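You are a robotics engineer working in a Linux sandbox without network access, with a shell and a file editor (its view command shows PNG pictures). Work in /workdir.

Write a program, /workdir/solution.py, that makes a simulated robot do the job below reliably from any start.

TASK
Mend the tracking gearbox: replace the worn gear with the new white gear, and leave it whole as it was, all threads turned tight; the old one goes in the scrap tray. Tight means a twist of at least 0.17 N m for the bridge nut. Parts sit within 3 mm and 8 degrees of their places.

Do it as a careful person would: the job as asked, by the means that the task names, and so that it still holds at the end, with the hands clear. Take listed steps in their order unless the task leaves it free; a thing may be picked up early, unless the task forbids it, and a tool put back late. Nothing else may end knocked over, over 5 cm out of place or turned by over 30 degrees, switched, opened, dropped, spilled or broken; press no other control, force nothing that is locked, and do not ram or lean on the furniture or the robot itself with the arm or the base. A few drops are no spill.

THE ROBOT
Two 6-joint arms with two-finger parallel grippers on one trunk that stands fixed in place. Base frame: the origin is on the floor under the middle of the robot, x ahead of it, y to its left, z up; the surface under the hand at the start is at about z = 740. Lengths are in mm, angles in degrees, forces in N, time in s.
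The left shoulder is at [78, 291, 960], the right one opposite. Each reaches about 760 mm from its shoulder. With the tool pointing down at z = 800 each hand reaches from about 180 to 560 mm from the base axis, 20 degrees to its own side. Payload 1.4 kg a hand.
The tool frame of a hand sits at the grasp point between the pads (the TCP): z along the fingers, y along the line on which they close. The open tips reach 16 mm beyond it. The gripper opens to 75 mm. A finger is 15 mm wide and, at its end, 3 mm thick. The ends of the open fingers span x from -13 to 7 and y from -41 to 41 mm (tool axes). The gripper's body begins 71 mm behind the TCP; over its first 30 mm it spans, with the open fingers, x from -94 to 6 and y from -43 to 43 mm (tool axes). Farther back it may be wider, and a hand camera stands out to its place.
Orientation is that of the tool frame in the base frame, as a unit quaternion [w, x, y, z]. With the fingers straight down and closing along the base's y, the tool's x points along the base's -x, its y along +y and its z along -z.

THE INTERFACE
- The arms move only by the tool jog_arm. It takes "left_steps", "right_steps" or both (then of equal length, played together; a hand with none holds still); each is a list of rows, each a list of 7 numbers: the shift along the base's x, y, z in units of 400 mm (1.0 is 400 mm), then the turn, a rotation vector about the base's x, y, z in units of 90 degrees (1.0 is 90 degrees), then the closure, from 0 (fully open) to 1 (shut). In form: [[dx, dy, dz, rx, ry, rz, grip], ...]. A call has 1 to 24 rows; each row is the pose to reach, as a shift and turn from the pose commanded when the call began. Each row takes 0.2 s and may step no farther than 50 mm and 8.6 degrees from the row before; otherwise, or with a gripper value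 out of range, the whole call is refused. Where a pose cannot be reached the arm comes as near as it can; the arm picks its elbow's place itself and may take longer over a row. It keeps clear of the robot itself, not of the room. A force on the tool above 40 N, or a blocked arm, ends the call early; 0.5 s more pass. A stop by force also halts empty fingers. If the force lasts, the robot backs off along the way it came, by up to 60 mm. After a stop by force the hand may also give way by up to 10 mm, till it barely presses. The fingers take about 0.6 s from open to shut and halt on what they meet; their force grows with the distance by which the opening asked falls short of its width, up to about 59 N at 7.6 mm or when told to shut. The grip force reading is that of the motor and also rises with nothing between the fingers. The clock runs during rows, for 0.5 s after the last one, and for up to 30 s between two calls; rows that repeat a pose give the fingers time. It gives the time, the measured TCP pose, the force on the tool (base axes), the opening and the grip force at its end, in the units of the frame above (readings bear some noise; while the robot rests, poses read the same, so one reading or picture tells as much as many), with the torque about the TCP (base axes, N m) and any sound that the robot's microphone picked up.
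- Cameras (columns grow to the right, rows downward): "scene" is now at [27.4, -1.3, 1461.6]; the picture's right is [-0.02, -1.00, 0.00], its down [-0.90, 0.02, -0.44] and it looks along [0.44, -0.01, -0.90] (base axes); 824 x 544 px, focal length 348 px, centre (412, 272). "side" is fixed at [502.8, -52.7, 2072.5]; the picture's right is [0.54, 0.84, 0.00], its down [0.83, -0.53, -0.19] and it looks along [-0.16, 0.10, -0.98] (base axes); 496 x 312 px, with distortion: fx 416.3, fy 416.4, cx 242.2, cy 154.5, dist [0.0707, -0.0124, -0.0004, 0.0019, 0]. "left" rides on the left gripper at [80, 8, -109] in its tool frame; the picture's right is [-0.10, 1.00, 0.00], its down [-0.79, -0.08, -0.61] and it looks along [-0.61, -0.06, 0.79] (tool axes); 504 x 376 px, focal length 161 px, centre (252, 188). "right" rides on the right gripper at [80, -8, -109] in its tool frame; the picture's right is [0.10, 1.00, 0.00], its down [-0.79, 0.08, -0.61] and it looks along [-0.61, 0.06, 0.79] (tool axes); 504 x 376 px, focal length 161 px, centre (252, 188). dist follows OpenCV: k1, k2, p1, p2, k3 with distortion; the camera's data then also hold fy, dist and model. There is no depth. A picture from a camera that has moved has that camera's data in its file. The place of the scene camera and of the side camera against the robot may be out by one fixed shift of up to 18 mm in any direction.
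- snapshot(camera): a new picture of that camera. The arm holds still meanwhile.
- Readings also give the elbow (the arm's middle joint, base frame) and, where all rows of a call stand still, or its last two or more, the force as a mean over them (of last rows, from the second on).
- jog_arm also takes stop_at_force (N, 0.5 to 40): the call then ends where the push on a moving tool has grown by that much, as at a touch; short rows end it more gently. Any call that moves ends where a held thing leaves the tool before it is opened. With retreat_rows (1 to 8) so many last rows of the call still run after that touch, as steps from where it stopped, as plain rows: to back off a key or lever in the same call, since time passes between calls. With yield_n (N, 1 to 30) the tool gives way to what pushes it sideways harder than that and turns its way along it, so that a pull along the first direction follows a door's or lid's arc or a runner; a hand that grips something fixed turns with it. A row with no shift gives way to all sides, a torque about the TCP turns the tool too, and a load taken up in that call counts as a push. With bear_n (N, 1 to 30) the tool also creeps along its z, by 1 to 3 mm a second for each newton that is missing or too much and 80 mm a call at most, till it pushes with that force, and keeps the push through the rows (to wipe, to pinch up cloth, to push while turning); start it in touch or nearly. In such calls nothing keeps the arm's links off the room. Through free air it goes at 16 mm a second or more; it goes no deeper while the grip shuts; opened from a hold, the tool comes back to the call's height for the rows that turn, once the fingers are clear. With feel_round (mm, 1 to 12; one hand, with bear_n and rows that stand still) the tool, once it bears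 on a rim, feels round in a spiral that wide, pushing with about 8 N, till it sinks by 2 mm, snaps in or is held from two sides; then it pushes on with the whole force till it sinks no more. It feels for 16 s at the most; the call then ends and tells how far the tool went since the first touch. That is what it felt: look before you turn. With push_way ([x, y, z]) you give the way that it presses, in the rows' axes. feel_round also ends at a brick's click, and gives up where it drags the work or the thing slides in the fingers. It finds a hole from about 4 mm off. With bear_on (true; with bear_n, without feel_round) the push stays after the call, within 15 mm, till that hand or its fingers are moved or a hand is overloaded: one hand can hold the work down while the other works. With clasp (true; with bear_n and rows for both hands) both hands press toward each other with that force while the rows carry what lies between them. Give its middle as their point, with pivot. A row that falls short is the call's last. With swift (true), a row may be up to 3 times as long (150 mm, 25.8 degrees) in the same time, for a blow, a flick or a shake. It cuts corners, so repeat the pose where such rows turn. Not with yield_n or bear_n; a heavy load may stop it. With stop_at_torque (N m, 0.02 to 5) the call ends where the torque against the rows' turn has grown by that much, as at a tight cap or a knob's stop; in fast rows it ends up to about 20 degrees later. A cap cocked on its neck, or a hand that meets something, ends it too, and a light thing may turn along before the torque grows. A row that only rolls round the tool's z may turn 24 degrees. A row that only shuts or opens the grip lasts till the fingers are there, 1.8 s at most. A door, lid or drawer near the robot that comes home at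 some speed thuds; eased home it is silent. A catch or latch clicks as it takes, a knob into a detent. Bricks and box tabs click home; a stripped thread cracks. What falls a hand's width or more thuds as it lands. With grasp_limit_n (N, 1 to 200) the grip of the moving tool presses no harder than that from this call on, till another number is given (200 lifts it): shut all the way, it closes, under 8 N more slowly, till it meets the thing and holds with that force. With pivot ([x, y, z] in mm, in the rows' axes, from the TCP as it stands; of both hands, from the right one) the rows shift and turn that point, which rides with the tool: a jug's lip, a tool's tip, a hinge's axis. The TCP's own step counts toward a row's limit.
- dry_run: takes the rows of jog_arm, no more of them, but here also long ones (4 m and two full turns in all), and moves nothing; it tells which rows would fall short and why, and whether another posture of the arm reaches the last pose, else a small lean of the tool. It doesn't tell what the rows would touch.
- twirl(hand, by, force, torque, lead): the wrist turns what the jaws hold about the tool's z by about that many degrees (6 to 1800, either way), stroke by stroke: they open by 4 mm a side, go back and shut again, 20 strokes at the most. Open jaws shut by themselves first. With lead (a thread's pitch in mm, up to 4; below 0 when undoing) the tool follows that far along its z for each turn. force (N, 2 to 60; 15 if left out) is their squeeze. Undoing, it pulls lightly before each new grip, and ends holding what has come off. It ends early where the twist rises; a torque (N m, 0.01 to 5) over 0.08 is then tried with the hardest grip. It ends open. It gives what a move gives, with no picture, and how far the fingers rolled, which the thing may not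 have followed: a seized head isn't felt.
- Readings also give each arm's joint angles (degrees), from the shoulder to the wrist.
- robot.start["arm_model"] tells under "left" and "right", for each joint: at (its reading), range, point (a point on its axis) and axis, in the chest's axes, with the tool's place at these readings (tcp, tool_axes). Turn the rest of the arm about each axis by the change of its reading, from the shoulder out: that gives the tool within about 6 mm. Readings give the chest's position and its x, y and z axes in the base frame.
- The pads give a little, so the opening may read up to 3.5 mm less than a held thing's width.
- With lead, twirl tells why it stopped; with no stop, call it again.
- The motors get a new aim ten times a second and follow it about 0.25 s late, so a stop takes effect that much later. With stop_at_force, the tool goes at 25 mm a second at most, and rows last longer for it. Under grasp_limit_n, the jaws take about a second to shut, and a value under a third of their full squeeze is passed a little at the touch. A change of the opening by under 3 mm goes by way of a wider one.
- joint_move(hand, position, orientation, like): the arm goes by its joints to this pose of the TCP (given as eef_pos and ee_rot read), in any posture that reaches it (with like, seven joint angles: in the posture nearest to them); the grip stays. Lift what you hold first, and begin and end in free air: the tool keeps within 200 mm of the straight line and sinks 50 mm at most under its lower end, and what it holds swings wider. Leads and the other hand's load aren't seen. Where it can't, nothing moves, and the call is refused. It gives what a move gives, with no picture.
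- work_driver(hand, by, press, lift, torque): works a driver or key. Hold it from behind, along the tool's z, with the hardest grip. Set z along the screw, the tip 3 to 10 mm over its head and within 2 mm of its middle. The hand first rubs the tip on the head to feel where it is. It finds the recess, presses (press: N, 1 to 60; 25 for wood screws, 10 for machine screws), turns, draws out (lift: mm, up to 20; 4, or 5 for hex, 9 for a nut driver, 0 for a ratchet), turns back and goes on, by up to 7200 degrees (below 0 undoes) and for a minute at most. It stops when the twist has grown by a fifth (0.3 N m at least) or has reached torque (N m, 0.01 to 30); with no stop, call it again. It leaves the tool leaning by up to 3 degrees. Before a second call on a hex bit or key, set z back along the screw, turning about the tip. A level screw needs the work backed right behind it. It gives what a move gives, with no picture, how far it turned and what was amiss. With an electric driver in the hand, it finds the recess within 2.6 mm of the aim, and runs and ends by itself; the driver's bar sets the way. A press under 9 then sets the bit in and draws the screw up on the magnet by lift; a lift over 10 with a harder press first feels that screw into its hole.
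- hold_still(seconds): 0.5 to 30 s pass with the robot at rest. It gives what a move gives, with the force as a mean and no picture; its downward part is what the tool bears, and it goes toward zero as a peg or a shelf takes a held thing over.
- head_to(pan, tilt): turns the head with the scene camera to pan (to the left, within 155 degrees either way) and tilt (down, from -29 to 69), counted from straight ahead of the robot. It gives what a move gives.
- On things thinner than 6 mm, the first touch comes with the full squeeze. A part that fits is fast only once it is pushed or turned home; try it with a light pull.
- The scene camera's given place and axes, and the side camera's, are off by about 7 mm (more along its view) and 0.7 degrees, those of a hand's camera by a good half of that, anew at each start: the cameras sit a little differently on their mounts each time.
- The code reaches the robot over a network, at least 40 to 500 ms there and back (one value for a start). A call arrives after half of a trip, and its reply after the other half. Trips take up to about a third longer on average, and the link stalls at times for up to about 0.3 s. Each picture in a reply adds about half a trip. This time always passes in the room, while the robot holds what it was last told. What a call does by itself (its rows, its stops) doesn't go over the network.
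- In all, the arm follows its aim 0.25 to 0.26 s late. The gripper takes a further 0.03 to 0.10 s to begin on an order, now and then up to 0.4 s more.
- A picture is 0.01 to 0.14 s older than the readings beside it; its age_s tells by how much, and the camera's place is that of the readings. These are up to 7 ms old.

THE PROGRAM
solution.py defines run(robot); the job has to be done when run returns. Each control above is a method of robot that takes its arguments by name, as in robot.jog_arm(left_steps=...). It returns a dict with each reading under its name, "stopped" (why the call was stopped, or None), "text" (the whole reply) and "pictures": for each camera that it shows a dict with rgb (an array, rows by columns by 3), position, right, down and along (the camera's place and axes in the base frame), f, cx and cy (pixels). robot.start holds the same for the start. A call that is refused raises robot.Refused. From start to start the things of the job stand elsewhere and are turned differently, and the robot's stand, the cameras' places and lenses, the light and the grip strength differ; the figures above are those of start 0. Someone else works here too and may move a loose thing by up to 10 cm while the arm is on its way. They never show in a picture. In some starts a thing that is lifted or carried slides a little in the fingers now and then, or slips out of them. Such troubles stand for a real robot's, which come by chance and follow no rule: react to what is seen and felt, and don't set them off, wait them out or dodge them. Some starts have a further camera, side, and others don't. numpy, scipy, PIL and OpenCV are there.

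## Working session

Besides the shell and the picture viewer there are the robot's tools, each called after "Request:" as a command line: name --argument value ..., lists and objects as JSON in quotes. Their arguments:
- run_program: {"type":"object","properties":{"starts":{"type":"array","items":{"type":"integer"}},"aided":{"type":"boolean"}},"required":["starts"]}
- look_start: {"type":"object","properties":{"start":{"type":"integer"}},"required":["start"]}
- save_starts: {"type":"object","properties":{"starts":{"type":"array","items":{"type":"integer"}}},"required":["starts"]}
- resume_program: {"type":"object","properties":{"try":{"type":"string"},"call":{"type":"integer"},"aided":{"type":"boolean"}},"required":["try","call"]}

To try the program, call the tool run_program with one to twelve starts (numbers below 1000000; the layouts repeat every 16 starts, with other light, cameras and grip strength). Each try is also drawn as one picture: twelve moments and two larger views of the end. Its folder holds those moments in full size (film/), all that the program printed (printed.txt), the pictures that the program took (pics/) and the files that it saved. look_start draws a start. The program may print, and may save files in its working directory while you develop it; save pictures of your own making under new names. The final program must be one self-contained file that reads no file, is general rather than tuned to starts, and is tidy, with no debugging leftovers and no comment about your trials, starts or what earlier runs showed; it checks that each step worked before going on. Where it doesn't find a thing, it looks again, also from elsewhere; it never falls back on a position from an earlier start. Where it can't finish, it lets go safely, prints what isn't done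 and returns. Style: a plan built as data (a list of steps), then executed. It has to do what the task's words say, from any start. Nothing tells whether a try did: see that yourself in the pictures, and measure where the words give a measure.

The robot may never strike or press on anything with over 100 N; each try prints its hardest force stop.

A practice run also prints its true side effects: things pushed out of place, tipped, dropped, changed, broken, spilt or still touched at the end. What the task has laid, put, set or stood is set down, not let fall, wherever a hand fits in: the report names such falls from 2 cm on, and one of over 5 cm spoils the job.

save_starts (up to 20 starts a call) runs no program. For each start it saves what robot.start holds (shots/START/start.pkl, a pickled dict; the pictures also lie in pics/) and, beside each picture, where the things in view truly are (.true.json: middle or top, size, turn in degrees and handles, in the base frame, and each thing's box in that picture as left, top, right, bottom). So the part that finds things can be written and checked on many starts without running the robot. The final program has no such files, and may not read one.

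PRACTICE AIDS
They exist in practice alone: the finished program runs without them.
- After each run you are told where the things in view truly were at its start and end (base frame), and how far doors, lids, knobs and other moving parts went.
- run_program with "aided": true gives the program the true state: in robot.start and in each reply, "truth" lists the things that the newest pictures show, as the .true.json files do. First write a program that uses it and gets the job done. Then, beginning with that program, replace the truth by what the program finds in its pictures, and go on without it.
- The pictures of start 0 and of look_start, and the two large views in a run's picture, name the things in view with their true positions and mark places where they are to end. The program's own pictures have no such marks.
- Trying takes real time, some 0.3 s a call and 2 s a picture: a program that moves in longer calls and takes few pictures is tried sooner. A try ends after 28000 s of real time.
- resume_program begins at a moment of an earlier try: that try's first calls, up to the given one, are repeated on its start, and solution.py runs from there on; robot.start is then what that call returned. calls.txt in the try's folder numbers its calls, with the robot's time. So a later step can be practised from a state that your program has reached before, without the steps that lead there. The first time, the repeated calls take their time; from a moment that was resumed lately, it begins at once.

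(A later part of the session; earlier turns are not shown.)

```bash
            self.rest(self.hand)

    def recover(self):
        """After a step went wrong: frees the hand unless it holds a part, and looks at everything anew."""
        if self.held and abs(self.hand.gap - KINDS[self.held].width) > 4:
            self.held = None
        if self.hand and not self.held:
            self.let_go()
        if self.board is not None:
            self.review()

    def say(self, *words):
        pass


PLAN = [
    ("find the gearbox", Job.survey),
    ("undo the right nut", Job.unscrew, "right nut"),
    ("lay the right nut aside", Job.take_off, "right nut"),
    ("undo the left nut", Job.unscrew, "left nut"),
    ("lay the left nut aside", Job.take_off, "left nut"),
    ("take the plate off", Job.take_off, "plate"),
    ("take the orange gear off", Job.take_off, "orange gear"),
    ("take the blue gear off", Job.take_off, "blue gear"),
    ("put the worn gear in the scrap tray", Job.scrap, "worn gear"),
    ("fit the white gear", Job.fit_on, "white gear"),
    ("put the blue gear back", Job.fit_on, "blue gear"),
    ("put the orange gear back", Job.fit_on, "orange gear"),
    ("put the plate back", Job.fit_on, "plate"),
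    ("put the left nut on", Job.fit_on, "left nut"),
    ("screw the left nut tight", Job.screw_down, "left nut"),
    ("put the right nut on", Job.fit_on, "right nut"),
    ("screw the right nut tight", Job.screw_down, "right nut"),
    ("take the hands clear", Job.withdraw),
]
EOF
python3 - <<'EOF'
p='/workdir/dev/src/z_dev.py'; s=open(p).read()
s=s.replace('''    st["hand"] = job.hand.side if job.hand else None
''','''    st["hand"] = job.hand.side if job.hand else None
    if st.get("grip"): st["grip"] = (st["grip"].hand.side,) + tuple(st["grip"][1:])
''')
s=s.replace('''    return job
''','''    if st.get("grip"): job.grip = Grip({h.side: h for h in job.hands}[st["grip"][0]], *st["grip"][1:])
    return job
''')
s=s.replace('''    place = job.hand.tool @ job.hold if job.held == name else job.places.get(name)
    if place is None or DEV.get("chassis") is None: return ""''','''        if t["name"] == "gearbox chassis": DEV["now"] = t
    if name is None:
        t = DEV.get("now")
        return "| chassis moved %s yaw %d tilt %d" % (np.array(t["centre"]) - (0, 0, 45) - DEV["chassis"], t["yaw"] + 90, t["tilt"]) if t else ""
    place = job.place(name)
    if DEV.get("chassis") is None: return ""
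    if place is None: return "| unknown; true %s" % [(np.array(t["centre"]) - DEV["chassis"], t["tilt"]) for t in T if t["name"] == TRUE_NAMES.get(name, name)]
    origin = np.array(DEV["now"]["centre"]) - (0, 0, 45) if DEV.get("now") else DEV["chassis"]''')
s=s.replace('''np.array(t["centre"]) - DEV["chassis"] - mine))
    c = np.array(t["centre"]) - DEV["chassis"]''','''np.array(t["centre"]) - origin - mine))
    c = np.array(t["centre"]) - origin''')
s=s.replace('''    h = job.hand; r = h.reply
''','''    h = job.hand or job.hands[0]; r = h.reply
''')
s=s.replace('''round(w, 1) if isinstance(w, float) else w''','''round(float(w), 2) if isinstance(w, float) else w''')
s=s.replace('''print("  %d %s %s" % (DEV["calls"], label, name), *words, "gap %.1f Fz %.0f Mz %.2f" % (h.gap,''','''print("  %d %s %s" % (DEV["calls"], label, name or ""), *words, "%s gap %.1f Fz %.0f Mz %.2f" % (h.side[0].upper(), h.gap,''')
s=s.replace('Job.say = _say','Bench.say = Job.say = _say')
s=s.replace('''            if r.get("stopped"): print("   STOPPED", r["stopped"])
''','')
open(p,'w').write(s)
EOF
cat > exp/full.py <<'EOF'
import traceback, sys
def drive(robot, job, first=0, last=99, hook=None):
    out = sys.stdout; sys.stdout = open("trace.txt", "w", buffering=1); troubles = []
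    try:
        for k, (words, step, *what) in list(enumerate(PLAN))[first:last]:
            for attempt in range(4):
                try:
                    if attempt: job.recover()
                    step(job, *what); break
                except Trouble as t:
                    print("TROUBLE", words, t); troubles.append((DEV["calls"], words, str(t))); mark(job, "trouble %d" % k)
            else:
                print("FAILED", words, troubles, file=out); return
            mark(job, "%d %s" % (k, words))
            if hook: hook(job, k, words)
        print("DONE", DEV.get("time"), troubles, file=out)
    except Exception:
        traceback.print_exc(file=sys.stdout); print("CRASHED", words, sys.exc_info()[1], troubles, file=out)
    finally:
        dump(); sys.stdout = out
def hook(job, k, words):
    if words == "take the blue gear off": job.review()
def run(robot):
    robot = Spy(robot)
    drive(robot, Job(robot), hook=hook)
EOF
./build.sh exp/full.py; cat > t12.py <<'EOF'
from lib import *
class R: pass
Bench.say=lambda *a:None
def bench(s,cls=None):
    r=R(); r.start=start(s); T=truth(s); b=(cls or Job)(r)
    c=T['gearbox chassis']['centre']; b.board=b.gearbox=shift(c[0],c[1],749)
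    w=T['white gear']; b.lying['white gear']=shift(w['centre'][0],w['centre'][1],749)
    if w['tilt']>5: b.lying['white gear']=pose(turn([0,-np.radians(w['tilt']),0]),(w['centre'][0]+3,w['centre'][1],748))
    t=T['scrap tray']; b.lying['tray']=pose(turn(UP*np.radians(t['yaw'])),(t['centre'][0],t['centre'][1],749))
    return b
def g2s(g): return None if g is None else '%s lean %d side %s'%(g.hand.side,g.lean,g.side)
def gs(l): return [(round(c),g2s(g)) for c,g in l]
if __name__=='__main__':
  for s in map(int,sys.argv[1:]):
    t0=time.time(); b=bench(s); print('== start',s,b.gearbox[:2,3],'white',b.lying['white gear'][:2,3]-b.gearbox[:2,3],'tray',b.lying['tray'][:2,3]-b.gearbox[:2,3])
    for n in ('right nut','left nut','plate','orange gear','blue gear'):
        g=None
        if 'nut' in n: g,lo,hi=b.choose_swing(n); print('   swing',g2s(g),round(hi-lo),end=''); del b.seated[n]
        g,spot=b.choose_move(n,b.seat(n),g); b.hand=g.hand
        print('  ',n,g2s(g),'spot',spot[:2,3]-b.gearbox[:2,3],round(np.degrees(heading(spot))),'%.1fs'%(time.time()-t0))
        b.seated.pop(n,0); b.lying[n]=spot
    print('   worn',gs(b.choose_grips('worn gear',[b.seat('worn gear'),b.lying['tray']@shift(z=4)])))
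    del b.seated['worn gear']
    if tilt(b.lying['white gear'])>.1:
        g,spot=b.choose_move('white gear',b.lying['white gear'],goal=b.seat('white gear')); print('   relay',g2s(g),spot[:2,3]-b.gearbox[:2,3]); b.lying['white gear']=spot
    for n in ('white gear','blue gear','orange gear','plate','left nut','right nut'):
        print('   back',n,gs(b.choose_grips(n,[b.lying[n],b.seat(n)])),'%.1fs'%(time.time()-t0)); del b.lying[n]; b.seated[n]=0
EOF
(python3 t12.py 0 1 2 3 4 5 6 7 > /tmp/a.txt 2>&1 & python3 t12.py 8 9 10 11 12 13 14 15 > /tmp/b.txt 2>&1; wait); head -48 /tmp/a.txt | tail -30; grep -h -e '\[\]' -e Trouble -e Error -e relay -e worn /tmp/a.txt /tmp/b.txt; grep -h 'back right nut' /tmp/a.txt /tmp/b.txt
```

```text
   blue gear right lean 10 side None spot [  99. -120.] 0 10.5s
   worn [(23, 'right lean 10 side None')]
   back white gear [(20, 'right lean 10 side None')] 11.1s
   back blue gear [(25, 'right lean 10 side None')] 11.6s
   back orange gear [(20, 'right lean 10 side None')] 11.9s
   back plate [(21, 'right lean 10 side 90')] 12.1s
   back left nut [(30, 'left lean 10 side None')] 12.8s
   back right nut [(24, 'right lean 10 side None')] 13.4s
== start 2 [475.  10.] white [ -50. -218.] tray [  55. -230.]
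   swing right lean 8 side None 200   right nut right lean 8 side None spot [ -81. -160.] 0 3.3s
   swing left lean 8 side None 200   left nut left lean 8 side None spot [-57. 200.] 0 6.4s
   plate left lean 18 side -90 spot [-93.  60.] 0 7.8s
   orange gear right lean 10 side None spot [ -93. -280.] 0 8.9s
   blue gear left lean 18 side None spot [-69. 260.] 0 13.2s
   worn [(37, 'right lean 26 side None')]
   back white gear [(35, 'right lean 26 side None')] 14.7s
   back blue gear [(27, 'left lean 18 side None')] 15.3s
   back orange gear [(27, 'right lean 10 side None')] 15.8s
   back plate [(28, 'left lean 18 side -90')] 16.1s
   back left nut [(26, 'left lean 10 side None')] 16.8s
   back right nut [(32, 'right lean 10 side None')] 17.7s
== start 3 [525. 110.] white [-132.   23.] tray [ -47. -285.]
   swing left lean 32 side None 120   right nut left lean 32 side None spot [-105.  -40.] 0 2.7s
   swing left lean 8 side None 200   left nut left lean 8 side None spot [-33. 200.] 0 5.9s
   plate left lean 26 side -90 spot [-81. 160.] 0 7.1s
   orange gear left lean 18 side None spot [ -93. -100.] 0 8.2s
   blue gear left lean 18 side None spot [-21. 260.] 0 9.6s
   worn [(45, 'left lean 42 side None')]
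   relay left lean 10 side None [ 27. 180.]
   back white gear [(29, 'left lean 18 side None')] 15.9s
   worn [(31, 'left lean 26 side None')]
   worn [(23, 'right lean 10 side None')]
   worn [(37, 'right lean 26 side None')]
   worn [(45, 'left lean 42 side None')]
   relay left lean 10 side None [ 27. 180.]
   worn [(46, 'left lean 42 side None')]
   worn [(18, 'right lean 10 side None')]
   worn [(32, 'left lean 26 side None')]
   worn [(32, 'left lean 26 side None')]
   worn [(26, 'left lean 18 side None')]
   worn [(36, 'right lean 18 side None')]
   worn [(34, 'right lean 26 side None')]
   worn [(49, 'right lean 42 side None')]
   relay right lean 10 side None [ -93. -140.]
   worn [(22, 'right lean 10 side None')]
   relay left lean 10 side None [-93. -60.]
   worn [(35, 'right lean 18 side None')]
   relay left lean 10 side None [  3. 260.]
   worn [(32, 'left lean 26 side None')]
   worn [(27, 'right lean 18 side None')]
   back right nut [(24, 'left lean 10 side None')] 11.1s
   back right nut [(24, 'right lean 10 side None')] 13.4s
   back right nut [(32, 'right lean 10 side None')] 17.7s
   back right nut [(44, 'right lean 26 side None')] 18.8s
   back right nut [(32, 'left lean 18 side None')] 12.1s
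   back right nut [(26, 'right lean 10 side None')] 13.5s
   back right nut [(27, 'left lean 10 side None')] 14.2s
   back right nut [(28, 'left lean 10 side None')] 12.5s
   back right nut [(25, 'left lean 10 side None')] 11.8s
   back right nut [(29, 'right lean 10 side None')] 12.3s
   back right nut [(29, 'right lean 10 side None')] 13.9s
   back right nut [(41, 'right lean 26 side None')] 16.4s
   back right nut [(29, 'right lean 10 side None')] 15.2s
   back right nut [(29, 'right lean 10 side None')] 13.9s
   back right nut [(25, 'left lean 10 side None')] 12.5s
   back right nut [(26, 'right lean 10 side None')] 13.0s
```

Request:
run_program --starts '[0,1,2,3,4,5,6,8,9,11,12,13]' --aided true

```text
start 0: the program ran to its end; ended at 836 s after 471 calls; force stops 0; side effects: none; picture: runs/012_start0/film.png
truly, at the start (base frame, mm): white gear middle [291.0, -122.0, 758.0], turned 78.0 degrees; blue gear middle [375.0, 96.0, 800.0], turned -86.0 degrees; orange gear middle [375.0, 59.0, 809.0], turned -86.0 degrees; bridge plate middle [375.0, 110.0, 823.0], turned -90.0 degrees; bridge nut middle [375.0, 215.0, 833.0], turned -90.0 degrees; bridge nut middle [375.0, 5.0, 833.0], turned -90.0 degrees; worn gear middle [375.0, 134.0, 791.0], turned -86.0 degrees; scrap tray top [430.0, -120.0, 753.0], turned -90.0 degrees; gearbox chassis middle [375.0, 110.0, 794.0], turned -90.0 degrees; gearbox board middle [405.0, 110.0, 749.0], turned -90.0 degrees; scrap tray middle [430.0, -120.0, 761.0], turned -90.0 degrees; gearbox leaflet middle [685.0, 117.0, 873.0], turned -89.0 degrees
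truly, at the end (base frame, mm): white gear middle [377.0, 134.0, 791.0], turned 109.0 degrees; blue gear middle [377.0, 97.0, 800.0], turned -86.0 degrees; orange gear middle [376.0, 59.0, 809.0], turned -90.0 degrees; bridge plate middle [376.0, 110.0, 823.0], turned -90.0 degrees; bridge nut middle [377.0, 215.0, 833.0], turned 106.0 degrees; bridge nut middle [376.0, 5.0, 833.0], turned -124.0 degrees; worn gear middle [435.0, -124.0, 762.0], turned -108.0 degrees; scrap tray top [430.0, -120.0, 753.0], turned -90.0 degrees; gearbox chassis middle [376.0, 110.0, 794.0], turned -90.0 degrees; scrap tray middle [430.0, -120.0, 761.0], turned -90.0 degrees; gearbox board middle [405.0, 110.0, 749.0], turned -90.0 degrees; yellow lead middle [563.0, -348.0, 743.0]; red lead middle [563.0, -473.0, 743.0]
DONE 835.7 [(366, 'put the right nut on', 'the right nut has been moved')]

start 1: the program ran to its end; ended at 877 s after 460 calls; force stops 0; side effects: none; picture: runs/012_start1/film.png
truly, at the start (base frame, mm): white gear middle [324.0, -226.0, 758.0], turned 58.0 degrees; blue gear middle [425.0, -54.0, 800.0], turned -86.0 degrees; orange gear middle [425.0, -91.0, 809.0], turned -86.0 degrees; bridge plate middle [425.0, -40.0, 823.0], turned -90.0 degrees; bridge nut middle [425.0, 65.0, 833.0], turned -90.0 degrees; bridge nut middle [425.0, -145.0, 833.0], turned -90.0 degrees; worn gear middle [425.0, -16.0, 791.0], turned -86.0 degrees; scrap tray top [480.0, -270.0, 753.0], turned -90.0 degrees; scrap tray middle [480.0, -270.0, 761.0], turned -90.0 degrees; gearbox chassis middle [425.0, -40.0, 794.0], turned -90.0 degrees; gearbox board middle [455.0, -40.0, 749.0], turned -90.0 degrees; yellow lead middle [613.0, -498.0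, 743.0]
truly, at the end (base frame, mm): white gear middle [425.0, -16.0, 791.0], turned 78.0 degrees; blue gear middle [425.0, -54.0, 800.0], turned -85.0 degrees; orange gear middle [425.0, -91.0, 809.0], turned -87.0 degrees; bridge plate middle [425.0, -41.0, 823.0], turned -90.0 degrees; bridge nut middle [426.0, 65.0, 833.0], turned 138.0 degrees; bridge nut middle [424.0, -145.0, 833.0], turned -110.0 degrees; worn gear middle [479.0, -268.0, 762.0], turned -121.0 degrees; scrap tray top [480.0, -270.0, 753.0], turned -90.0 degrees; scrap tray middle [480.0, -270.0, 761.0], turned -90.0 degrees; gearbox chassis middle [425.0, -40.0, 794.0], turned -90.0 degrees; gearbox board middle [455.0, -40.0, 749.0], turned -90.0 degrees
DONE 876.9 []

start 2: the program ran to its end; ended at 892 s after 471 calls; force stops 0; side effects: none; picture: runs/012_start2/film.png
truly, at the start (base frame, mm): white gear middle [425.0, -208.0, 758.0], turned -56.0 degrees; blue gear middle [475.0, -3.0, 800.0], turned -86.0 degrees; orange gear middle [475.0, -41.0, 809.0], turned -86.0 degrees; bridge plate middle [475.0, 10.0, 823.0], turned -90.0 degrees; bridge nut middle [475.0, 115.0, 833.0], turned -90.0 degrees; bridge nut middle [475.0, -95.0, 833.0], turned -90.0 degrees; worn gear middle [475.0, 34.0, 791.0], turned -86.0 degrees; scrap tray top [530.0, -220.0, 753.0], turned -90.0 degrees; gearbox chassis middle [475.0, 10.0, 794.0], turned -90.0 degrees; scrap tray middle [530.0, -220.0, 761.0], turned -90.0 degrees; gearbox board middle [505.0, 10.0, 749.0], turned -90.0 degrees
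truly, at the end (base frame, mm): white gear middle [479.0, 35.0, 791.0], turned -51.0 degrees; blue gear middle [479.0, -3.0, 800.0], turned -83.0 degrees; orange gear middle [479.0, -41.0, 809.0], turned -86.0 degrees; bridge plate middle [479.0, 11.0, 823.0], turned -90.0 degrees; bridge nut middle [478.0, 115.0, 833.0], turned 109.0 degrees; bridge nut middle [479.0, -95.0, 833.0], turned -119.0 degrees; worn gear middle [529.0, -220.0, 762.0], turned -97.0 degrees; scrap tray top [530.0, -220.0, 753.0], turned -90.0 degrees; scrap tray middle [530.0, -220.0, 761.0], turned -90.0 degrees; gearbox chassis middle [478.0, 10.0, 794.0], turned -90.0 degrees; gearbox board middle [505.0, 10.0, 749.0], turned -90.0 degrees
DONE 892.3 [(208, 'put the blue gear back', 'the blue gear is not where it was')]

start 3: the program ran to its end; ended at 1009 s after 586 calls; force stops 0; side effects: none; picture: runs/012_start3/film.png
truly, at the start (base frame, mm): white gear middle [390.0, 133.0, 757.0], turned 74.0 degrees; blue gear middle [525.0, 97.0, 800.0], turned -86.0 degrees; orange gear middle [525.0, 59.0, 809.0], turned -86.0 degrees; bridge plate middle [525.0, 110.0, 823.0], turned -90.0 degrees; bridge nut middle [525.0, 215.0, 833.0], turned -90.0 degrees; bridge nut middle [525.0, 5.0, 833.0], turned -90.0 degrees; worn gear middle [525.0, 134.0, 791.0], turned -86.0 degrees; scrap tray top [478.0, -175.0, 753.0], turned -97.0 degrees; gearbox chassis middle [525.0, 110.0, 794.0], turned -90.0 degrees; scrap tray middle [478.0, -175.0, 761.0], turned -97.0 degrees; gearbox board middle [555.0, 110.0, 749.0], turned -90.0 degrees
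truly, at the end (base frame, mm): white gear middle [529.0, 135.0, 791.0], turned 81.0 degrees; blue gear middle [528.0, 98.0, 800.0], turned -87.0 degrees; orange gear middle [527.0, 60.0, 809.0], turned -87.0 degrees; bridge plate middle [528.0, 110.0, 823.0], turned -91.0 degrees; bridge nut middle [530.0, 216.0, 833.0], turned 111.0 degrees; bridge nut middle [526.0, 6.0, 833.0], turned 13.0 degrees; worn gear middle [478.0, -177.0, 762.0], turned -117.0 degrees; scrap tray top [478.0, -175.0, 753.0], turned -97.0 degrees; scrap tray middle [478.0, -175.0, 761.0], turned -97.0 degrees; gearbox chassis middle [528.0, 111.0, 794.0], turned -91.0 degrees; gearbox board middle [555.0, 110.0, 749.0], turned -90.0 degrees
DONE 1009.4 [(303, 'put the plate back', 'the plate does not slide on its pin'), (330, 'put the plate back', 'the plate does not slide on its pin')]

start 4: the program ran to its end; ended at 377 s after 221 calls; force stops 0; side effects: gear worn is still touched; picture: runs/012_start4/film.png
truly, at the start (base frame, mm): white gear middle [354.0, 167.0, 758.0], turned 148.0 degrees; blue gear middle [475.0, 97.0, 800.0], turned -86.0 degrees; orange gear middle [475.0, 59.0, 809.0], turned -86.0 degrees; bridge plate middle [475.0, 110.0, 823.0], turned -90.0 degrees; bridge nut middle [475.0, 215.0, 833.0], turned -90.0 degrees; bridge nut middle [475.0, 5.0, 833.0], turned -90.0 degrees; worn gear middle [475.0, 134.0, 791.0], turned -86.0 degrees; scrap tray top [530.0, -120.0, 753.0], turned -90.0 degrees; gearbox chassis middle [475.0, 110.0, 794.0], turned -90.0 degrees; gearbox board middle [505.0, 110.0, 749.0], turned -90.0 degrees; scrap tray middle [530.0, -120.0, 761.0], turned -90.0 degrees
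truly, at the end (base frame, mm): white gear middle [354.0, 167.0, 758.0], turned 148.0 degrees; blue gear middle [405.0, 350.0, 758.0], turned -52.0 degrees; orange gear middle [381.0, 93.0, 758.0], turned -89.0 degrees; bridge plate middle [478.0, 289.0, 752.0], turned 0.0 degrees; bridge nut middle [384.0, 229.0, 756.0], turned -160.0 degrees; bridge nut middle [385.0, -150.0, 756.0], turned 63.0 degrees; worn gear middle [476.0, 134.0, 791.0], turned -87.0 degrees; scrap tray top [530.0, -120.0, 753.0], turned -90.0 degrees; gearbox chassis middle [476.0, 110.0, 794.0], turned -90.0 degrees; gearbox board middle [505.0, 110.0, 749.0], turned -90.0 degrees; scrap tray middle [530.0, -120.0, 761.0], turned -90.0 degrees; gearbox leaflet middle [794.0, 99.0, 873.0], turned -86.0 degrees
FAILED put the worn gear in the scrap tray [(13, 'undo the right nut', 'the right hand cannot reach that far'), (17, 'undo the right nut', 'the right hand cannot reach that far'), (21, 'undo the right nut', 'the right hand cannot reach that far'), (197, 'put the worn gear in the scrap tray', 'the gearbox is not where it was'), (205, 'put the worn gear in the scrap tray', 'the gearbox is not where it was'), (213, 'put the worn gear in the scrap tray', 'the gearbox is not where it was'), (221, 'put the worn gear in the scrap tray', 'the gearbox is not where it was')]

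start 5: the program ran to its end; ended at 883 s after 487 calls; force stops 0; side effects: none; picture: runs/012_start5/film.png
truly, at the start (base frame, mm): white gear middle [470.0, -38.0, 758.0], turned -60.0 degrees; blue gear middle [375.0, -53.0, 800.0], turned -86.0 degrees; orange gear middle [375.0, -91.0, 809.0], turned -86.0 degrees; bridge plate middle [375.0, -40.0, 823.0], turned -90.0 degrees; bridge nut middle [375.0, 65.0, 833.0], turned -90.0 degrees; bridge nut middle [375.0, -145.0, 833.0], turned -90.0 degrees; worn gear middle [375.0, -16.0, 791.0], turned -86.0 degrees; scrap tray top [308.0, -295.0, 753.0], turned 87.0 degrees; gearbox chassis middle [375.0, -40.0, 794.0], turned -90.0 degrees; scrap tray middle [308.0, -295.0, 761.0], turned 87.0 degrees; gearbox board middle [405.0, -40.0, 749.0], turned -90.0 degrees; gearbox leaflet middle [695.0, -46.0, 873.0], turned -93.0 degrees
truly, at the end (base frame, mm): white gear middle [375.0, -16.0, 791.0], turned -50.0 degrees; blue gear middle [375.0, -53.0, 800.0], turned -84.0 degrees; orange gear middle [375.0, -91.0, 809.0], turned -86.0 degrees; bridge plate middle [374.0, -41.0, 823.0], turned -90.0 degrees; bridge nut middle [374.0, 65.0, 833.0], turned 138.0 degrees; bridge nut middle [375.0, -145.0, 833.0], turned -88.0 degrees; worn gear middle [305.0, -295.0, 762.0], turned -127.0 degrees; scrap tray top [308.0, -295.0, 753.0], turned 87.0 degrees; scrap tray middle [308.0, -295.0, 761.0], turned 87.0 degrees; gearbox chassis middle [375.0, -40.0, 794.0], turned -90.0 degrees; gearbox board middle [405.0, -40.0, 749.0], turned -90.0 degrees; yellow lead middle [563.0, -498.0, 743.0]
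DONE 882.5 [(224, 'put the orange gear back', 'the orange gear is not where it was')]

start 6: the program ran to its end; ended at 843 s after 475 calls; force stops 0; side effects: none; picture: runs/012_start6/film.png
truly, at the start (base frame, mm): white gear middle [346.0, -140.0, 758.0], turned -106.0 degrees; blue gear middle [425.0, 96.0, 800.0], turned -86.0 degrees; orange gear middle [425.0, 59.0, 809.0], turned -86.0 degrees; bridge plate middle [425.0, 110.0, 823.0], turned -90.0 degrees; bridge nut middle [425.0, 215.0, 833.0], turned -90.0 degrees; bridge nut middle [425.0, 5.0, 833.0], turned -90.0 degrees; worn gear middle [425.0, 134.0, 791.0], turned -86.0 degrees; scrap tray top [461.0, -84.0, 753.0], turned 176.0 degrees; gearbox chassis middle [425.0, 110.0, 794.0], turned -90.0 degrees; gearbox board middle [455.0, 110.0, 749.0], turned -90.0 degrees; scrap tray middle [461.0, -84.0, 761.0], turned 176.0 degrees
truly, at the end (base frame, mm): white gear middle [426.0, 133.0, 791.0], turned -73.0 degrees; blue gear middle [425.0, 96.0, 800.0], turned -88.0 degrees; orange gear middle [426.0, 58.0, 809.0], turned -84.0 degrees; bridge plate middle [425.0, 109.0, 823.0], turned -90.0 degrees; bridge nut middle [426.0, 214.0, 833.0], turned 111.0 degrees; bridge nut middle [425.0, 4.0, 833.0], turned 141.0 degrees; worn gear middle [461.0, -83.0, 762.0], turned -106.0 degrees; scrap tray top [461.0, -84.0, 753.0], turned 176.0 degrees; gearbox chassis middle [425.0, 109.0, 794.0], turned -90.0 degrees; gearbox board middle [455.0, 110.0, 749.0], turned -90.0 degrees; scrap tray middle [461.0, -84.0, 761.0], turned 176.0 degrees; yellow lead middle [613.0, -348.0, 743.0]
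DONE 843.0 []

start 8: the program ran to its end; ended at 874 s after 501 calls; force stops 0; side effects: none; picture: runs/012_start8/film.png
truly, at the start (base frame, mm): white gear middle [247.0, 8.0, 758.0], turned 121.0 degrees; blue gear middle [375.0, 146.0, 800.0], turned -86.0 degrees; orange gear middle [375.0, 109.0, 809.0], turned -86.0 degrees; bridge plate middle [375.0, 160.0, 823.0], turned -90.0 degrees; bridge nut middle [375.0, 265.0, 833.0], turned -90.0 degrees; bridge nut middle [375.0, 55.0, 833.0], turned -90.0 degrees; worn gear middle [375.0, 184.0, 791.0], turned -86.0 degrees; scrap tray top [430.0, -70.0, 753.0], turned -90.0 degrees; gearbox chassis middle [375.0, 160.0, 794.0], turned -90.0 degrees; gearbox board middle [405.0, 160.0, 749.0], turned -90.0 degrees; scrap tray middle [430.0, -70.0, 761.0], turned -90.0 degrees; gearbox leaflet middle [695.0, 101.0, 873.0], turned -91.0 degrees
truly, at the end (base frame, mm): white gear middle [376.0, 183.0, 791.0], turned 158.0 degrees; blue gear middle [376.0, 146.0, 800.0], turned -86.0 degrees; orange gear middle [376.0, 109.0, 809.0], turned -84.0 degrees; bridge plate middle [376.0, 160.0, 823.0], turned -90.0 degrees; bridge nut middle [376.0, 265.0, 833.0], turned -94.0 degrees; bridge nut middle [375.0, 55.0, 833.0], turned 132.0 degrees; worn gear middle [429.0, -71.0, 762.0], turned -108.0 degrees; scrap tray top [430.0, -70.0, 753.0], turned -90.0 degrees; gearbox chassis middle [376.0, 160.0, 794.0], turned -90.0 degrees; gearbox board middle [405.0, 160.0, 749.0], turned -90.0 degrees; scrap tray middle [430.0, -70.0, 761.0], turned -90.0 degrees; yellow lead middle [563.0, -298.0, 743.0]; red lead middle [563.0, -423.0, 743.0]
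DONE 873.8 [(180, 'fit the white gear', 'the white gear is not where it was')]

start 9: the program ran to its end; ended at 381 s after 227 calls; force stops 0; side effects: gear blue is still touched; picture: runs/012_start9/film.png
truly, at the start (base frame, mm): white gear middle [306.0, -43.0, 758.0], turned 109.0 degrees; blue gear middle [425.0, 47.0, 800.0], turned -86.0 degrees; orange gear middle [425.0, 9.0, 809.0], turned -86.0 degrees; bridge plate middle [425.0, 60.0, 823.0], turned -90.0 degrees; bridge nut middle [425.0, 165.0, 833.0], turned -90.0 degrees; bridge nut middle [425.0, -45.0, 833.0], turned -90.0 degrees; worn gear middle [425.0, 84.0, 791.0], turned -86.0 degrees; scrap tray top [480.0, -170.0, 753.0], turned -90.0 degrees; gearbox chassis middle [425.0, 60.0, 794.0], turned -90.0 degrees; gearbox board middle [455.0, 60.0, 749.0], turned -90.0 degrees; scrap tray middle [480.0, -170.0, 761.0], turned -90.0 degrees
truly, at the end (base frame, mm): white gear middle [426.0, 84.0, 791.0], turned 153.0 degrees; blue gear middle [353.0, 306.0, 758.0], turned -71.0 degrees; orange gear middle [462.0, 241.0, 758.0], turned -55.0 degrees; bridge plate middle [344.0, 120.0, 752.0], turned -90.0 degrees; bridge nut middle [403.0, 258.0, 756.0], turned -136.0 degrees; bridge nut middle [343.0, -101.0, 756.0], turned -150.0 degrees; worn gear middle [481.0, -171.0, 762.0], turned -119.0 degrees; scrap tray top [480.0, -170.0, 753.0], turned -90.0 degrees; gearbox chassis middle [426.0, 60.0, 794.0], turned -90.0 degrees; gearbox board middle [455.0, 60.0, 749.0], turned -90.0 degrees; scrap tray middle [480.0, -170.0, 761.0], turned -90.0 degrees; yellow lead middle [613.0, -398.0, 743.0]
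FAILED put the blue gear back [(203, 'put the blue gear back', 'the blue gear is not where it was'), (211, 'put the blue gear back', 'the blue gear is not where it was'), (219, 'put the blue gear back', 'the blue gear is not where it was'), (227, 'put the blue gear back', 'the blue gear is not where it was')]

start 11: the program ran to its end; ended at 237 s after 127 calls; force stops 0; side effects: gear nut1 is still touched; picture: runs/012_start11/film.png
truly, at the start (base frame, mm): white gear middle [392.0, -71.0, 757.0], turned -90.0 degrees; blue gear middle [525.0, 47.0, 800.0], turned -86.0 degrees; orange gear middle [525.0, 9.0, 809.0], turned -86.0 degrees; bridge plate middle [525.0, 60.0, 823.0], turned -90.0 degrees; bridge nut middle [525.0, 165.0, 833.0], turned -90.0 degrees; bridge nut middle [525.0, -45.0, 833.0], turned -90.0 degrees; worn gear middle [525.0, 84.0, 791.0], turned -86.0 degrees; scrap tray top [545.0, -153.0, 753.0], turned 148.0 degrees; scrap tray middle [545.0, -153.0, 761.0], turned 148.0 degrees; gearbox chassis middle [525.0, 60.0, 794.0], turned -90.0 degrees; gearbox board middle [555.0, 60.0, 749.0], turned -90.0 degrees
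truly, at the end (base frame, mm): white gear middle [392.0, -71.0, 757.0], turned -90.0 degrees; blue gear middle [526.0, 47.0, 800.0], turned -86.0 degrees; orange gear middle [526.0, 9.0, 809.0], turned -86.0 degrees; bridge plate middle [526.0, 60.0, 823.0], turned -90.0 degrees; bridge nut middle [525.0, 165.0, 833.0], turned -90.0 degrees; bridge nut middle [430.0, -227.0, 757.0], turned -112.0 degrees; worn gear middle [526.0, 84.0, 791.0], turned -86.0 degrees; scrap tray top [545.0, -153.0, 753.0], turned 148.0 degrees; scrap tray middle [545.0, -153.0, 761.0], turned 148.0 degrees; gearbox chassis middle [526.0, 60.0, 794.0], turned -90.0 degrees; gearbox board middle [555.0, 60.0, 749.0], turned -90.0 degrees; yellow lead middle [713.0, -398.0, 743.0]; red lead middle [713.0, -523.0, 743.0]; yellow plug middle [828.0, -366.0, 747.0], turned -90.0 degrees
FAILED lay the right nut aside [(38, 'undo the right nut', 'the right nut is not between the fingers'), (56, 'undo the right nut', 'the right nut is not between the fingers'), (112, 'lay the right nut aside', 'something is in the way of the right nut'), (117, 'lay the right nut aside', 'something is in the way of the right nut'), (122, 'lay the right nut aside', 'something is in the way of the right nut'), (127, 'lay the right nut aside', 'something is in the way of the right nut')]

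start 12: the program ran to its end; ended at 390 s after 224 calls; force stops 0; side effects: none; picture: runs/012_start12/film.png
truly, at the start (base frame, mm): white gear middle [242.0, -35.0, 757.0], turned 159.0 degrees; blue gear middle [375.0, -3.0, 800.0], turned -86.0 degrees; orange gear middle [375.0, -41.0, 809.0], turned -86.0 degrees; bridge plate middle [375.0, 10.0, 823.0], turned -90.0 degrees; bridge nut middle [375.0, 115.0, 833.0], turned -90.0 degrees; bridge nut middle [375.0, -95.0, 833.0], turned -90.0 degrees; worn gear middle [375.0, 34.0, 791.0], turned -86.0 degrees; scrap tray top [320.0, -253.0, 753.0], turned -158.0 degrees; gearbox chassis middle [375.0, 10.0, 794.0], turned -90.0 degrees; scrap tray middle [320.0, -253.0, 761.0], turned -158.0 degrees; gearbox board middle [405.0, 10.0, 749.0], turned -90.0 degrees; gearbox leaflet middle [691.0, -14.0, 873.0], turned -93.0 degrees
truly, at the end (base frame, mm): white gear middle [241.0, -35.0, 757.0], turned 160.0 degrees; blue gear middle [425.0, -250.0, 758.0], turned -142.0 degrees; orange gear middle [403.0, -171.0, 758.0], turned -105.0 degrees; bridge plate middle [295.0, 110.0, 752.0], turned -90.0 degrees; bridge nut middle [377.0, 210.0, 756.0], turned -134.0 degrees; bridge nut middle [283.0, -111.0, 756.0], turned -119.0 degrees; worn gear middle [318.0, -252.0, 762.0], turned -123.0 degrees; scrap tray top [320.0, -253.0, 753.0], turned -158.0 degrees; gearbox chassis middle [376.0, 10.0, 794.0], turned -90.0 degrees; gearbox board middle [405.0, 10.0, 749.0], turned -90.0 degrees; scrap tray middle [320.0, -253.0, 761.0], turned -158.0 degrees; yellow lead middle [563.0, -448.0, 743.0]; gearbox leaflet middle [691.0, -14.0, 873.0], turned -93.0 degrees
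FAILED fit the white gear [(188, 'fit the white gear', 'the white gear is not between the fingers'), (196, 'fit the white gear', 'the white gear is not where it was'), (210, 'fit the white gear', 'the white gear is not between the fingers'), (224, 'fit the white gear', 'the white gear is not between the fingers')]

start 13: the program ran to its end; ended at 1035 s after 600 calls; force stops 0; side effects: none; picture: runs/012_start13/film.png
truly, at the start (base frame, mm): white gear middle [289.0, -34.0, 756.0], turned -99.0 degrees; blue gear middle [425.0, 46.0, 800.0], turned -86.0 degrees; orange gear middle [425.0, 9.0, 809.0], turned -86.0 degrees; bridge plate middle [425.0, 60.0, 823.0], turned -90.0 degrees; bridge nut middle [425.0, 165.0, 833.0], turned -90.0 degrees; bridge nut middle [425.0, -45.0, 833.0], turned -90.0 degrees; worn gear middle [425.0, 84.0, 791.0], turned -86.0 degrees; scrap tray top [434.0, -178.0, 753.0], turned 23.0 degrees; gearbox chassis middle [425.0, 60.0, 794.0], turned -90.0 degrees; scrap tray middle [434.0, -178.0, 761.0], turned 23.0 degrees; gearbox board middle [455.0, 60.0, 749.0], turned -90.0 degrees
truly, at the end (base frame, mm): white gear middle [426.0, 84.0, 791.0], turned -84.0 degrees; blue gear middle [426.0, 47.0, 800.0], turned -85.0 degrees; orange gear middle [426.0, 9.0, 809.0], turned -91.0 degrees; bridge plate middle [425.0, 59.0, 823.0], turned -90.0 degrees; bridge nut middle [425.0, 165.0, 833.0], turned 94.0 degrees; bridge nut middle [426.0, -45.0, 833.0], turned -145.0 degrees; worn gear middle [435.0, -176.0, 762.0], turned -134.0 degrees; scrap tray top [434.0, -178.0, 753.0], turned 23.0 degrees; scrap tray middle [434.0, -178.0, 761.0], turned 23.0 degrees; gearbox chassis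 middle [426.0, 60.0, 794.0], turned -90.0 degrees; gearbox board middle [455.0, 60.0, 749.0], turned -90.0 degrees
DONE 1035.2 [(235, 'put the orange gear back', 'the orange gear has been moved')]
```

```bash
cd /workdir
for s in 0 2 5 8 13; do echo "== $s"; grep -n -B7 -A12 -m1 TROUBLE runs/012_start$s/trace.txt | cut -c1-210 | grep -v ' true  '; done
```

```text
== 0
329-  361 torque left nut 12.0 14.99 L gap 23.2 Fz 0 Mz 0.43 | true [  1 105  84] yaw 106 tilt 0 err [-1.   0.   0.7] mytilt 0.0
331-  364 on pin left nut 46 0.79 [ 0.1  0.1 -0.3 -0.   0.   0. ] L gap 37.2 Fz -1 Mz 0.01 | true [  1 105  84] yaw 106 tilt 0 err [-1.   0.   0.4] mytilt 0.0
332-MARK 14 screw the left nut tight: call 364, sim 638 s, real 1342 s
334-  366 confirm right nut False 0 0.0 L gap 37.2 Fz 2 Mz 0.01 | true [-103 -218    7] yaw -143 tilt 0 err [20.9 56.1  0.4] mytilt 0.0
335-  366 confirm right nut True 36 0.97 L gap 37.2 Fz 2 Mz 0.01 | true [-103 -218    7] yaw -143 tilt 0 err [ 0.6 -0.3  0.5] mytilt 0.0
336:TROUBLE put the right nut on the right nut has been moved
337-MARK trouble 15: call 366, sim 643 s, real 1349 s
338-  370 review  444 0.88 [ 1.1 -0.1  0.1 -0.   0.1 -0.2] L gap 51.2 Fz -0 Mz 0.05 | chassis moved [1. 0. 0.] yaw 0 tilt 0
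339-  370 confirm right nut True 43 0.73 L gap 51.2 Fz -0 Mz 0.05 | true [-103 -218    7] yaw -143 tilt 0 err [0.8 1.  0.4] mytilt 0.0
340-  370 confirm worn gear True 57 0.83 L gap 51.2 Fz -0 Mz 0.05 | true [  59 -234   13] yaw -108 tilt 0 err [ 3.  -0.1 -4. ] mytilt 0.0
341-  370 confirm tray True 90 0.96 L gap 51.2 Fz -0 Mz 0.05 | true [  54 -230   12] yaw -90 tilt 0 err [1.9 1.  0.2] mytilt 0.1
342-  372 confirm right nut True 40 0.66 R gap 37.2 Fz 3 Mz 0.02 | true [-103 -218    7] yaw -143 tilt 0 err [-1.4  1.   0.3] mytilt 0.0
343-  372 reach right nut [ -2.2  -0.9 -36.5   0.1  -0.    0.3] R gap 37.2 Fz 3 Mz 0.02 | true [-103 -218    7] yaw -143 tilt 0 err [-1.4  1.   0.3] mytilt 0.0
344-  374 confirm right nut True 48 0.71 R gap 37.2 Fz 2 Mz -0.04 | true [-103 -218    7] yaw -143 tilt 0 err [-1.5  1.9  0.2] mytilt 0.0
345-  374 reach right nut [ 0.6  1.1 -0.9 -0.1  0.1 -0.1] R gap 37.2 Fz 2 Mz -0.04 | true [-103 -218    7] yaw -143 tilt 0 err [-1.5  1.9  0.2] mytilt 0.0
346-  377 hold right nut 21 0.57 [-0.1 -0.   0.1  0.   0.1  0. ] R gap 23.8 Fz -3 Mz -0.05 | true [-102 -218  127] yaw -143 tilt 0 err [-1.4  0.9  0.2] mytilt 0.5
348-  379 hold right nut 25 0.69 [ 0.1  0.   0.2  0.   0.2 -0. ] R gap 23.8 Fz -2 Mz -0.05 | true [  -2 -103  111] yaw -96 tilt 0 err [ 0.5 -1.8  0.8] mytilt 0.5
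== 2
175-  206 confirm blue gear True 100 0.84 L gap 31.2 Fz 2 Mz -0.01 | true [-97 238   9] yaw -58 tilt 0 err [-4.8  2.1 -0.2] mytilt 0.4
176-  206 reach blue gear [ -3.7   4.1 -35.8   0.3   0.4  -0.4] L gap 31.2 Fz 2 Mz -0.01 | true [-97 238   9] yaw -58 tilt 0 err [-4.8  2.1 -0.2] mytilt 0.4
177-  208 confirm blue gear False 54 0.59 L gap 31.2 Fz 2 Mz 0.08 | true [-97 238   9] yaw -58 tilt 0 err [-4.8  2.1 -0.2] mytilt 0.4
178-  208 confirm blue gear False 52 0.58 L gap 31.2 Fz 2 Mz 0.08 | true [-97 238   9] yaw -58 tilt 0 err [-4.8  2.1 -0.2] mytilt 0.4
179-  208 confirm blue gear False 0 0.0 L gap 31.2 Fz 2 Mz 0.08 | true [-97 238   9] yaw -58 tilt 0 err [-4.8  2.1 -0.2] mytilt 0.4
180-  208 confirm blue gear False 0 0.0 L gap 31.2 Fz 2 Mz 0.08 | true [-97 238   9] yaw -58 tilt 0 err [-4.8  2.1 -0.2] mytilt 0.4
181:TROUBLE put the blue gear back the blue gear is not where it was
182-MARK trouble 10: call 208, sim 402 s, real 788 s
183-  212 review  301 0.73 [ 1.9  0.1  0.1 -0.  -0.   0.2] L gap 45.4 Fz 1 Mz 0.05 | chassis moved [2. 0. 0.] yaw 0 tilt 0
184-  212 confirm left nut True 48 0.8 L gap 45.4 Fz 1 Mz 0.05 | true [-46 199   7] yaw -143 tilt 0 err [1.7 0.6 0.4] mytilt 0.0
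185-  212 confirm right nut True 58 0.98 L gap 45.4 Fz 1 Mz 0.05 | true [-104 -241    7] yaw -168 tilt 0 err [-1.3 -0.2  0.4] mytilt 0.0
186-  212 confirm plate True 174 0.67 L gap 45.4 Fz 1 Mz 0.05 | true [-82  61   3] yaw -90 tilt 0 err [ 1.4 -0.4 -0.3] mytilt 0.2
187-  212 confirm orange gear True 97 0.85 L gap 45.4 Fz 1 Mz 0.05 | true [ -95 -123    9] yaw -88 tilt 0 err [-0.4  0.6 -0. ] mytilt 0.1
188-  212 confirm blue gear True 100 0.86 L gap 45.4 Fz 1 Mz 0.05 | true [-97 238   9] yaw -58 tilt 0 err [ 1.3 -0.9  0. ] mytilt 0.1
189-  212 confirm worn gear True 68 1.0 L gap 45.4 Fz 1 Mz 0.05 | true [  52 -230   13] yaw -97 tilt 0 err [ 1.7 -2.5 -3.9] mytilt 0.0
190-  212 confirm tray True 138 0.99 L gap 45.4 Fz 1 Mz 0.05 | true [  53 -230   12] yaw -90 tilt 0 err [ 0.3 -1.3  0.1] mytilt 0.1
191-  214 confirm blue gear True 97 0.82 L gap 31.2 Fz 2 Mz 0.04 | true [-97 238   9] yaw -58 tilt 0 err [-4.4  3.2 -0.1] mytilt 0.3
192-  214 reach blue gear [ -4.1   3.3 -34.7  -0.   -0.   -0.1] L gap 31.2 Fz 2 Mz 0.04 | true [-97 238   9] yaw -58 tilt 0 err [-4.4  3.2 -0.1] mytilt 0.3
193-  216 confirm blue gear True 57 0.63 L gap 31.2 Fz 3 Mz 0.05 | true [-97 238   9] yaw -58 tilt 0 err [-2.9  2.7 -0.1] mytilt 0.3
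== 5
196-  222 confirm orange gear True 93 0.79 R gap 31.3 Fz 2 Mz 0.06 | true [  38 -220    9] yaw -113 tilt 0 err [ 0.1  0.  -0. ] mytilt 0.2
197-  222 reach orange gear [  0.2   0.7 -38.6   0.1   0.2   0.2] R gap 31.3 Fz 2 Mz 0.06 | true [  38 -220    9] yaw -113 tilt 0 err [ 0.1  0.  -0. ] mytilt 0.2
199-  224 confirm orange gear False 53 0.59 R gap 31.3 Fz 1 Mz -0.01 | true [  38 -220    9] yaw -113 tilt 0 err [ 0.1  0.  -0. ] mytilt 0.2
200-  224 confirm orange gear False 52 0.58 R gap 31.3 Fz 1 Mz -0.01 | true [  38 -220    9] yaw -113 tilt 0 err [ 0.1  0.  -0. ] mytilt 0.2
201-  224 confirm orange gear False 7 0.3 R gap 31.3 Fz 1 Mz -0.01 | true [  38 -220    9] yaw -113 tilt 0 err [ 0.1  0.  -0. ] mytilt 0.2
202-  224 confirm orange gear False 0 0.0 R gap 31.3 Fz 1 Mz -0.01 | true [  38 -220    9] yaw -113 tilt 0 err [ 0.1  0.  -0. ] mytilt 0.2
203:TROUBLE put the orange gear back the orange gear is not where it was
204-MARK trouble 11: call 224, sim 398 s, real 748 s
205-  228 review  328 0.84 [-0.3  0.1  0.1 -0.  -0.1 -0.1] L gap 37.1 Fz -1 Mz -0.05 | chassis moved [0. 0. 0.] yaw 0 tilt 0
206-  228 confirm left nut True 48 0.8 L gap 37.1 Fz -1 Mz -0.05 | true [ -9 198   7] yaw -136 tilt 0 err [0.9 0.6 0.4] mytilt 0.0
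207-  228 confirm right nut True 54 0.9 L gap 37.1 Fz -1 Mz -0.05 | true [  49 -160    7] yaw -161 tilt 0 err [ 1.1 -0.8  0.4] mytilt 0.0
208-  228 confirm plate True 248 0.96 L gap 37.1 Fz -1 Mz -0.05 | true [-83  40   3] yaw -90 tilt 0 err [ 2.  -0.5 -0.3] mytilt 0.1
209-  228 confirm orange gear True 97 0.85 L gap 37.1 Fz -1 Mz -0.05 | true [  38 -220    9] yaw -113 tilt 0 err [ 1.1  0.1 -0. ] mytilt 0.1
210-  228 confirm worn gear True 57 0.84 L gap 37.1 Fz -1 Mz -0.05 | true [ -70 -255   13] yaw -127 tilt 0 err [ 1.6 -1.7 -4. ] mytilt 0.0
211-  228 confirm tray True 84 0.86 L gap 37.1 Fz -1 Mz -0.05 | true [ -67 -255   12] yaw 87 tilt 0 err [ 1.4 -0.3  0.3] mytilt 0.1
213-  230 confirm orange gear True 86 0.74 R gap 31.3 Fz 2 Mz 0.01 | true [  38 -220    9] yaw -113 tilt 0 err [ 0.1 -0.  -0.1] mytilt 0.3
214-  230 reach orange gear [ -0.7  -1.1 -37.3  -0.5   0.4   0.2] R gap 31.3 Fz 2 Mz 0.01 | true [  38 -220    9] yaw -113 tilt 0 err [ 0.1 -0.  -0.1] mytilt 0.3
== 8
154-  178 confirm white gear False 56 0.59 L gap 31.5 Fz 3 Mz -0.04 | true [-128 -153    9] yaw 122 tilt 1 err [ 0.6 -1.1 -1.3] mytilt 3.8
155-  178 confirm white gear True 60 0.63 L gap 31.5 Fz 3 Mz -0.04 | true [-128 -153    9] yaw 122 tilt 1 err [ 1.1 -0.8 -1.2] mytilt 2.2
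156-  178 reach white gear [-1.5  2.5 -0.7 -1.  -1.5  0. ] L gap 31.5 Fz 3 Mz -0.04 | true [-128 -153    9] yaw 122 tilt 1 err [ 1.1 -0.8 -1.2] mytilt 2.2
158-  180 confirm white gear False 54 0.58 L gap 31.5 Fz -2 Mz -0.04 | true [-128 -152    9] yaw 122 tilt 2 err [ 1.1 -1.8 -1.2] mytilt 2.2
159-  180 confirm white gear False 54 0.58 L gap 31.5 Fz -2 Mz -0.04 | true [-128 -152    9] yaw 122 tilt 2 err [ 1.1 -1.8 -1.2] mytilt 2.2
160-  180 confirm white gear False 15 0.17 L gap 31.5 Fz -2 Mz -0.04 | true [-128 -152    9] yaw 122 tilt 2 err [ 1.1 -1.8 -1.2] mytilt 2.2
161:TROUBLE fit the white gear the white gear is not where it was
162-MARK trouble 9: call 180, sim 314 s, real 648 s
163-  184 review  305 0.69 [ 0.4 -0.2  0.1  0.  -0.2  0. ] L gap 45.5 Fz 2 Mz 0.06 | chassis moved [0. 0. 0.] yaw 0 tilt 0
164-  184 confirm left nut True 46 0.74 L gap 45.5 Fz 2 Mz 0.06 | true [ 40 159   7] yaw -141 tilt 0 err [0.1 0.7 0.4] mytilt 0.0
165-  184 confirm right nut True 44 0.73 L gap 45.5 Fz 2 Mz 0.06 | true [ -70 -160    7] yaw -168 tilt 0 err [0.  0.6 0.4] mytilt 0.0
166-  184 confirm plate True 188 0.76 L gap 45.5 Fz 2 Mz 0.06 | true [-83   1   3] yaw -90 tilt 0 err [ 0.5 -0.4 -0.2] mytilt 0.1
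167-  184 confirm orange gear True 99 0.86 L gap 45.5 Fz 2 Mz 0.06 | true [-23 179   9] yaw -47 tilt 0 err [-0.8  0.1 -0. ] mytilt 0.1
168-  184 confirm blue gear True 97 0.84 L gap 45.5 Fz 2 Mz 0.06 | true [ 39 217   9] yaw -48 tilt 0 err [-0.4  1.3 -0. ] mytilt 0.1
169-  184 confirm worn gear True 53 0.77 L gap 45.5 Fz 2 Mz 0.06 | true [  53 -231   13] yaw -108 tilt 0 err [ 3.   0.7 -4. ] mytilt 0.0
170-  184 confirm white gear True 111 1.0 L gap 45.5 Fz 2 Mz 0.06 | true [-128 -152    9] yaw 123 tilt 0 err [ 0.3  0.4 -0.1] mytilt 1.6
171-  184 confirm tray True 87 0.93 L gap 45.5 Fz 2 Mz 0.06 | true [  55 -230   12] yaw -90 tilt 0 err [0.  0.8 0.3] mytilt 0.0
173-  186 confirm white gear True 104 0.9 L gap 31.5 Fz 2 Mz -0.06 | true [-128 -152    9] yaw 123 tilt 0 err [ 0.2 -0.2 -0.5] mytilt 1.6
== 13
202-  230 slide blue gear -3.0 -0.13 [ 0.3  0.3  2.9 -0.1  0.1  0.1] L gap 17.1 Fz 3 Mz 0.04 | true [  0 -13  51] yaw -85 tilt 1 err [ 0.3 -0.2 -0.1] mytilt 0.1
204-  233 on pin blue gear 90 0.96 [ 0.3  0.   0.5  0.1  0.1 -0. ] L gap 31.1 Fz -2 Mz 0.02 | true [  0 -13  51] yaw -85 tilt 0 err [ 0.  -0.5  0. ] mytilt 0.0
205-MARK 10 put the blue gear back: call 233, sim 399 s, real 829 s
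207-  235 confirm orange gear False 2 0.02 L gap 31.1 Fz 3 Mz -0.01 | true [-46 250   9] yaw -49 tilt 0 err [-37.2 -32.5  -0. ] mytilt 0.1
208-  235 confirm orange gear True 80 0.8 L gap 31.1 Fz 3 Mz -0.01 | true [-46 250   9] yaw -49 tilt 0 err [ 2.1  1.  -0. ] mytilt 0.3
209:TROUBLE put the orange gear back the orange gear has been moved
210-MARK trouble 11: call 235, sim 403 s, real 836 s
211-  239 review  324 0.84 [ 0.6 -0.3  0.1  0.  -0.1  0.3] L gap 45.1 Fz 1 Mz -0.01 | chassis moved [1. 0. 0.] yaw 0 tilt 0
212-  239 confirm left nut True 58 0.97 L gap 45.1 Fz 1 Mz -0.01 | true [-23 196   7] yaw -135 tilt 0 err [1.9 0.4 0.4] mytilt 0.0
213-  239 confirm right nut True 55 0.95 L gap 45.1 Fz 1 Mz -0.01 | true [ -80 -161    7] yaw -150 tilt 0 err [-0.6  1.4  0.4] mytilt 0.0
214-  239 confirm plate True 242 0.94 L gap 45.1 Fz 1 Mz -0.01 | true [-82  40   3] yaw -89 tilt 0 err [ 2.6  1.5 -0.3] mytilt 0.1
215-  239 confirm orange gear True 100 0.86 L gap 45.1 Fz 1 Mz -0.01 | true [-28 266   9] yaw -49 tilt 0 err [ 1.5 -0.8  0.2] mytilt 0.1
216-  239 confirm worn gear True 59 0.87 L gap 45.1 Fz 1 Mz -0.01 | true [   9 -236   13] yaw -134 tilt 0 err [ 1.2 -0.4 -3.9] mytilt 0.0
217-  239 confirm tray True 95 0.97 L gap 45.1 Fz 1 Mz -0.01 | true [   8 -238   12] yaw 23 tilt 0 err [-0.3  0.3  0.3] mytilt 0.0
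219-  241 confirm orange gear True 104 0.91 L gap 31.1 Fz 1 Mz -0.02 | true [-28 266   9] yaw -49 tilt 0 err [ 2.6  0.9 -0. ] mytilt 0.2
220-  241 reach orange gear [  0.9   1.4 -38.7   0.   -0.1  -0. ] L gap 31.1 Fz 1 Mz -0.02 | true [-28 266   9] yaw -49 tilt 0 err [ 2.6  0.9 -0. ] mytilt 0.2
```

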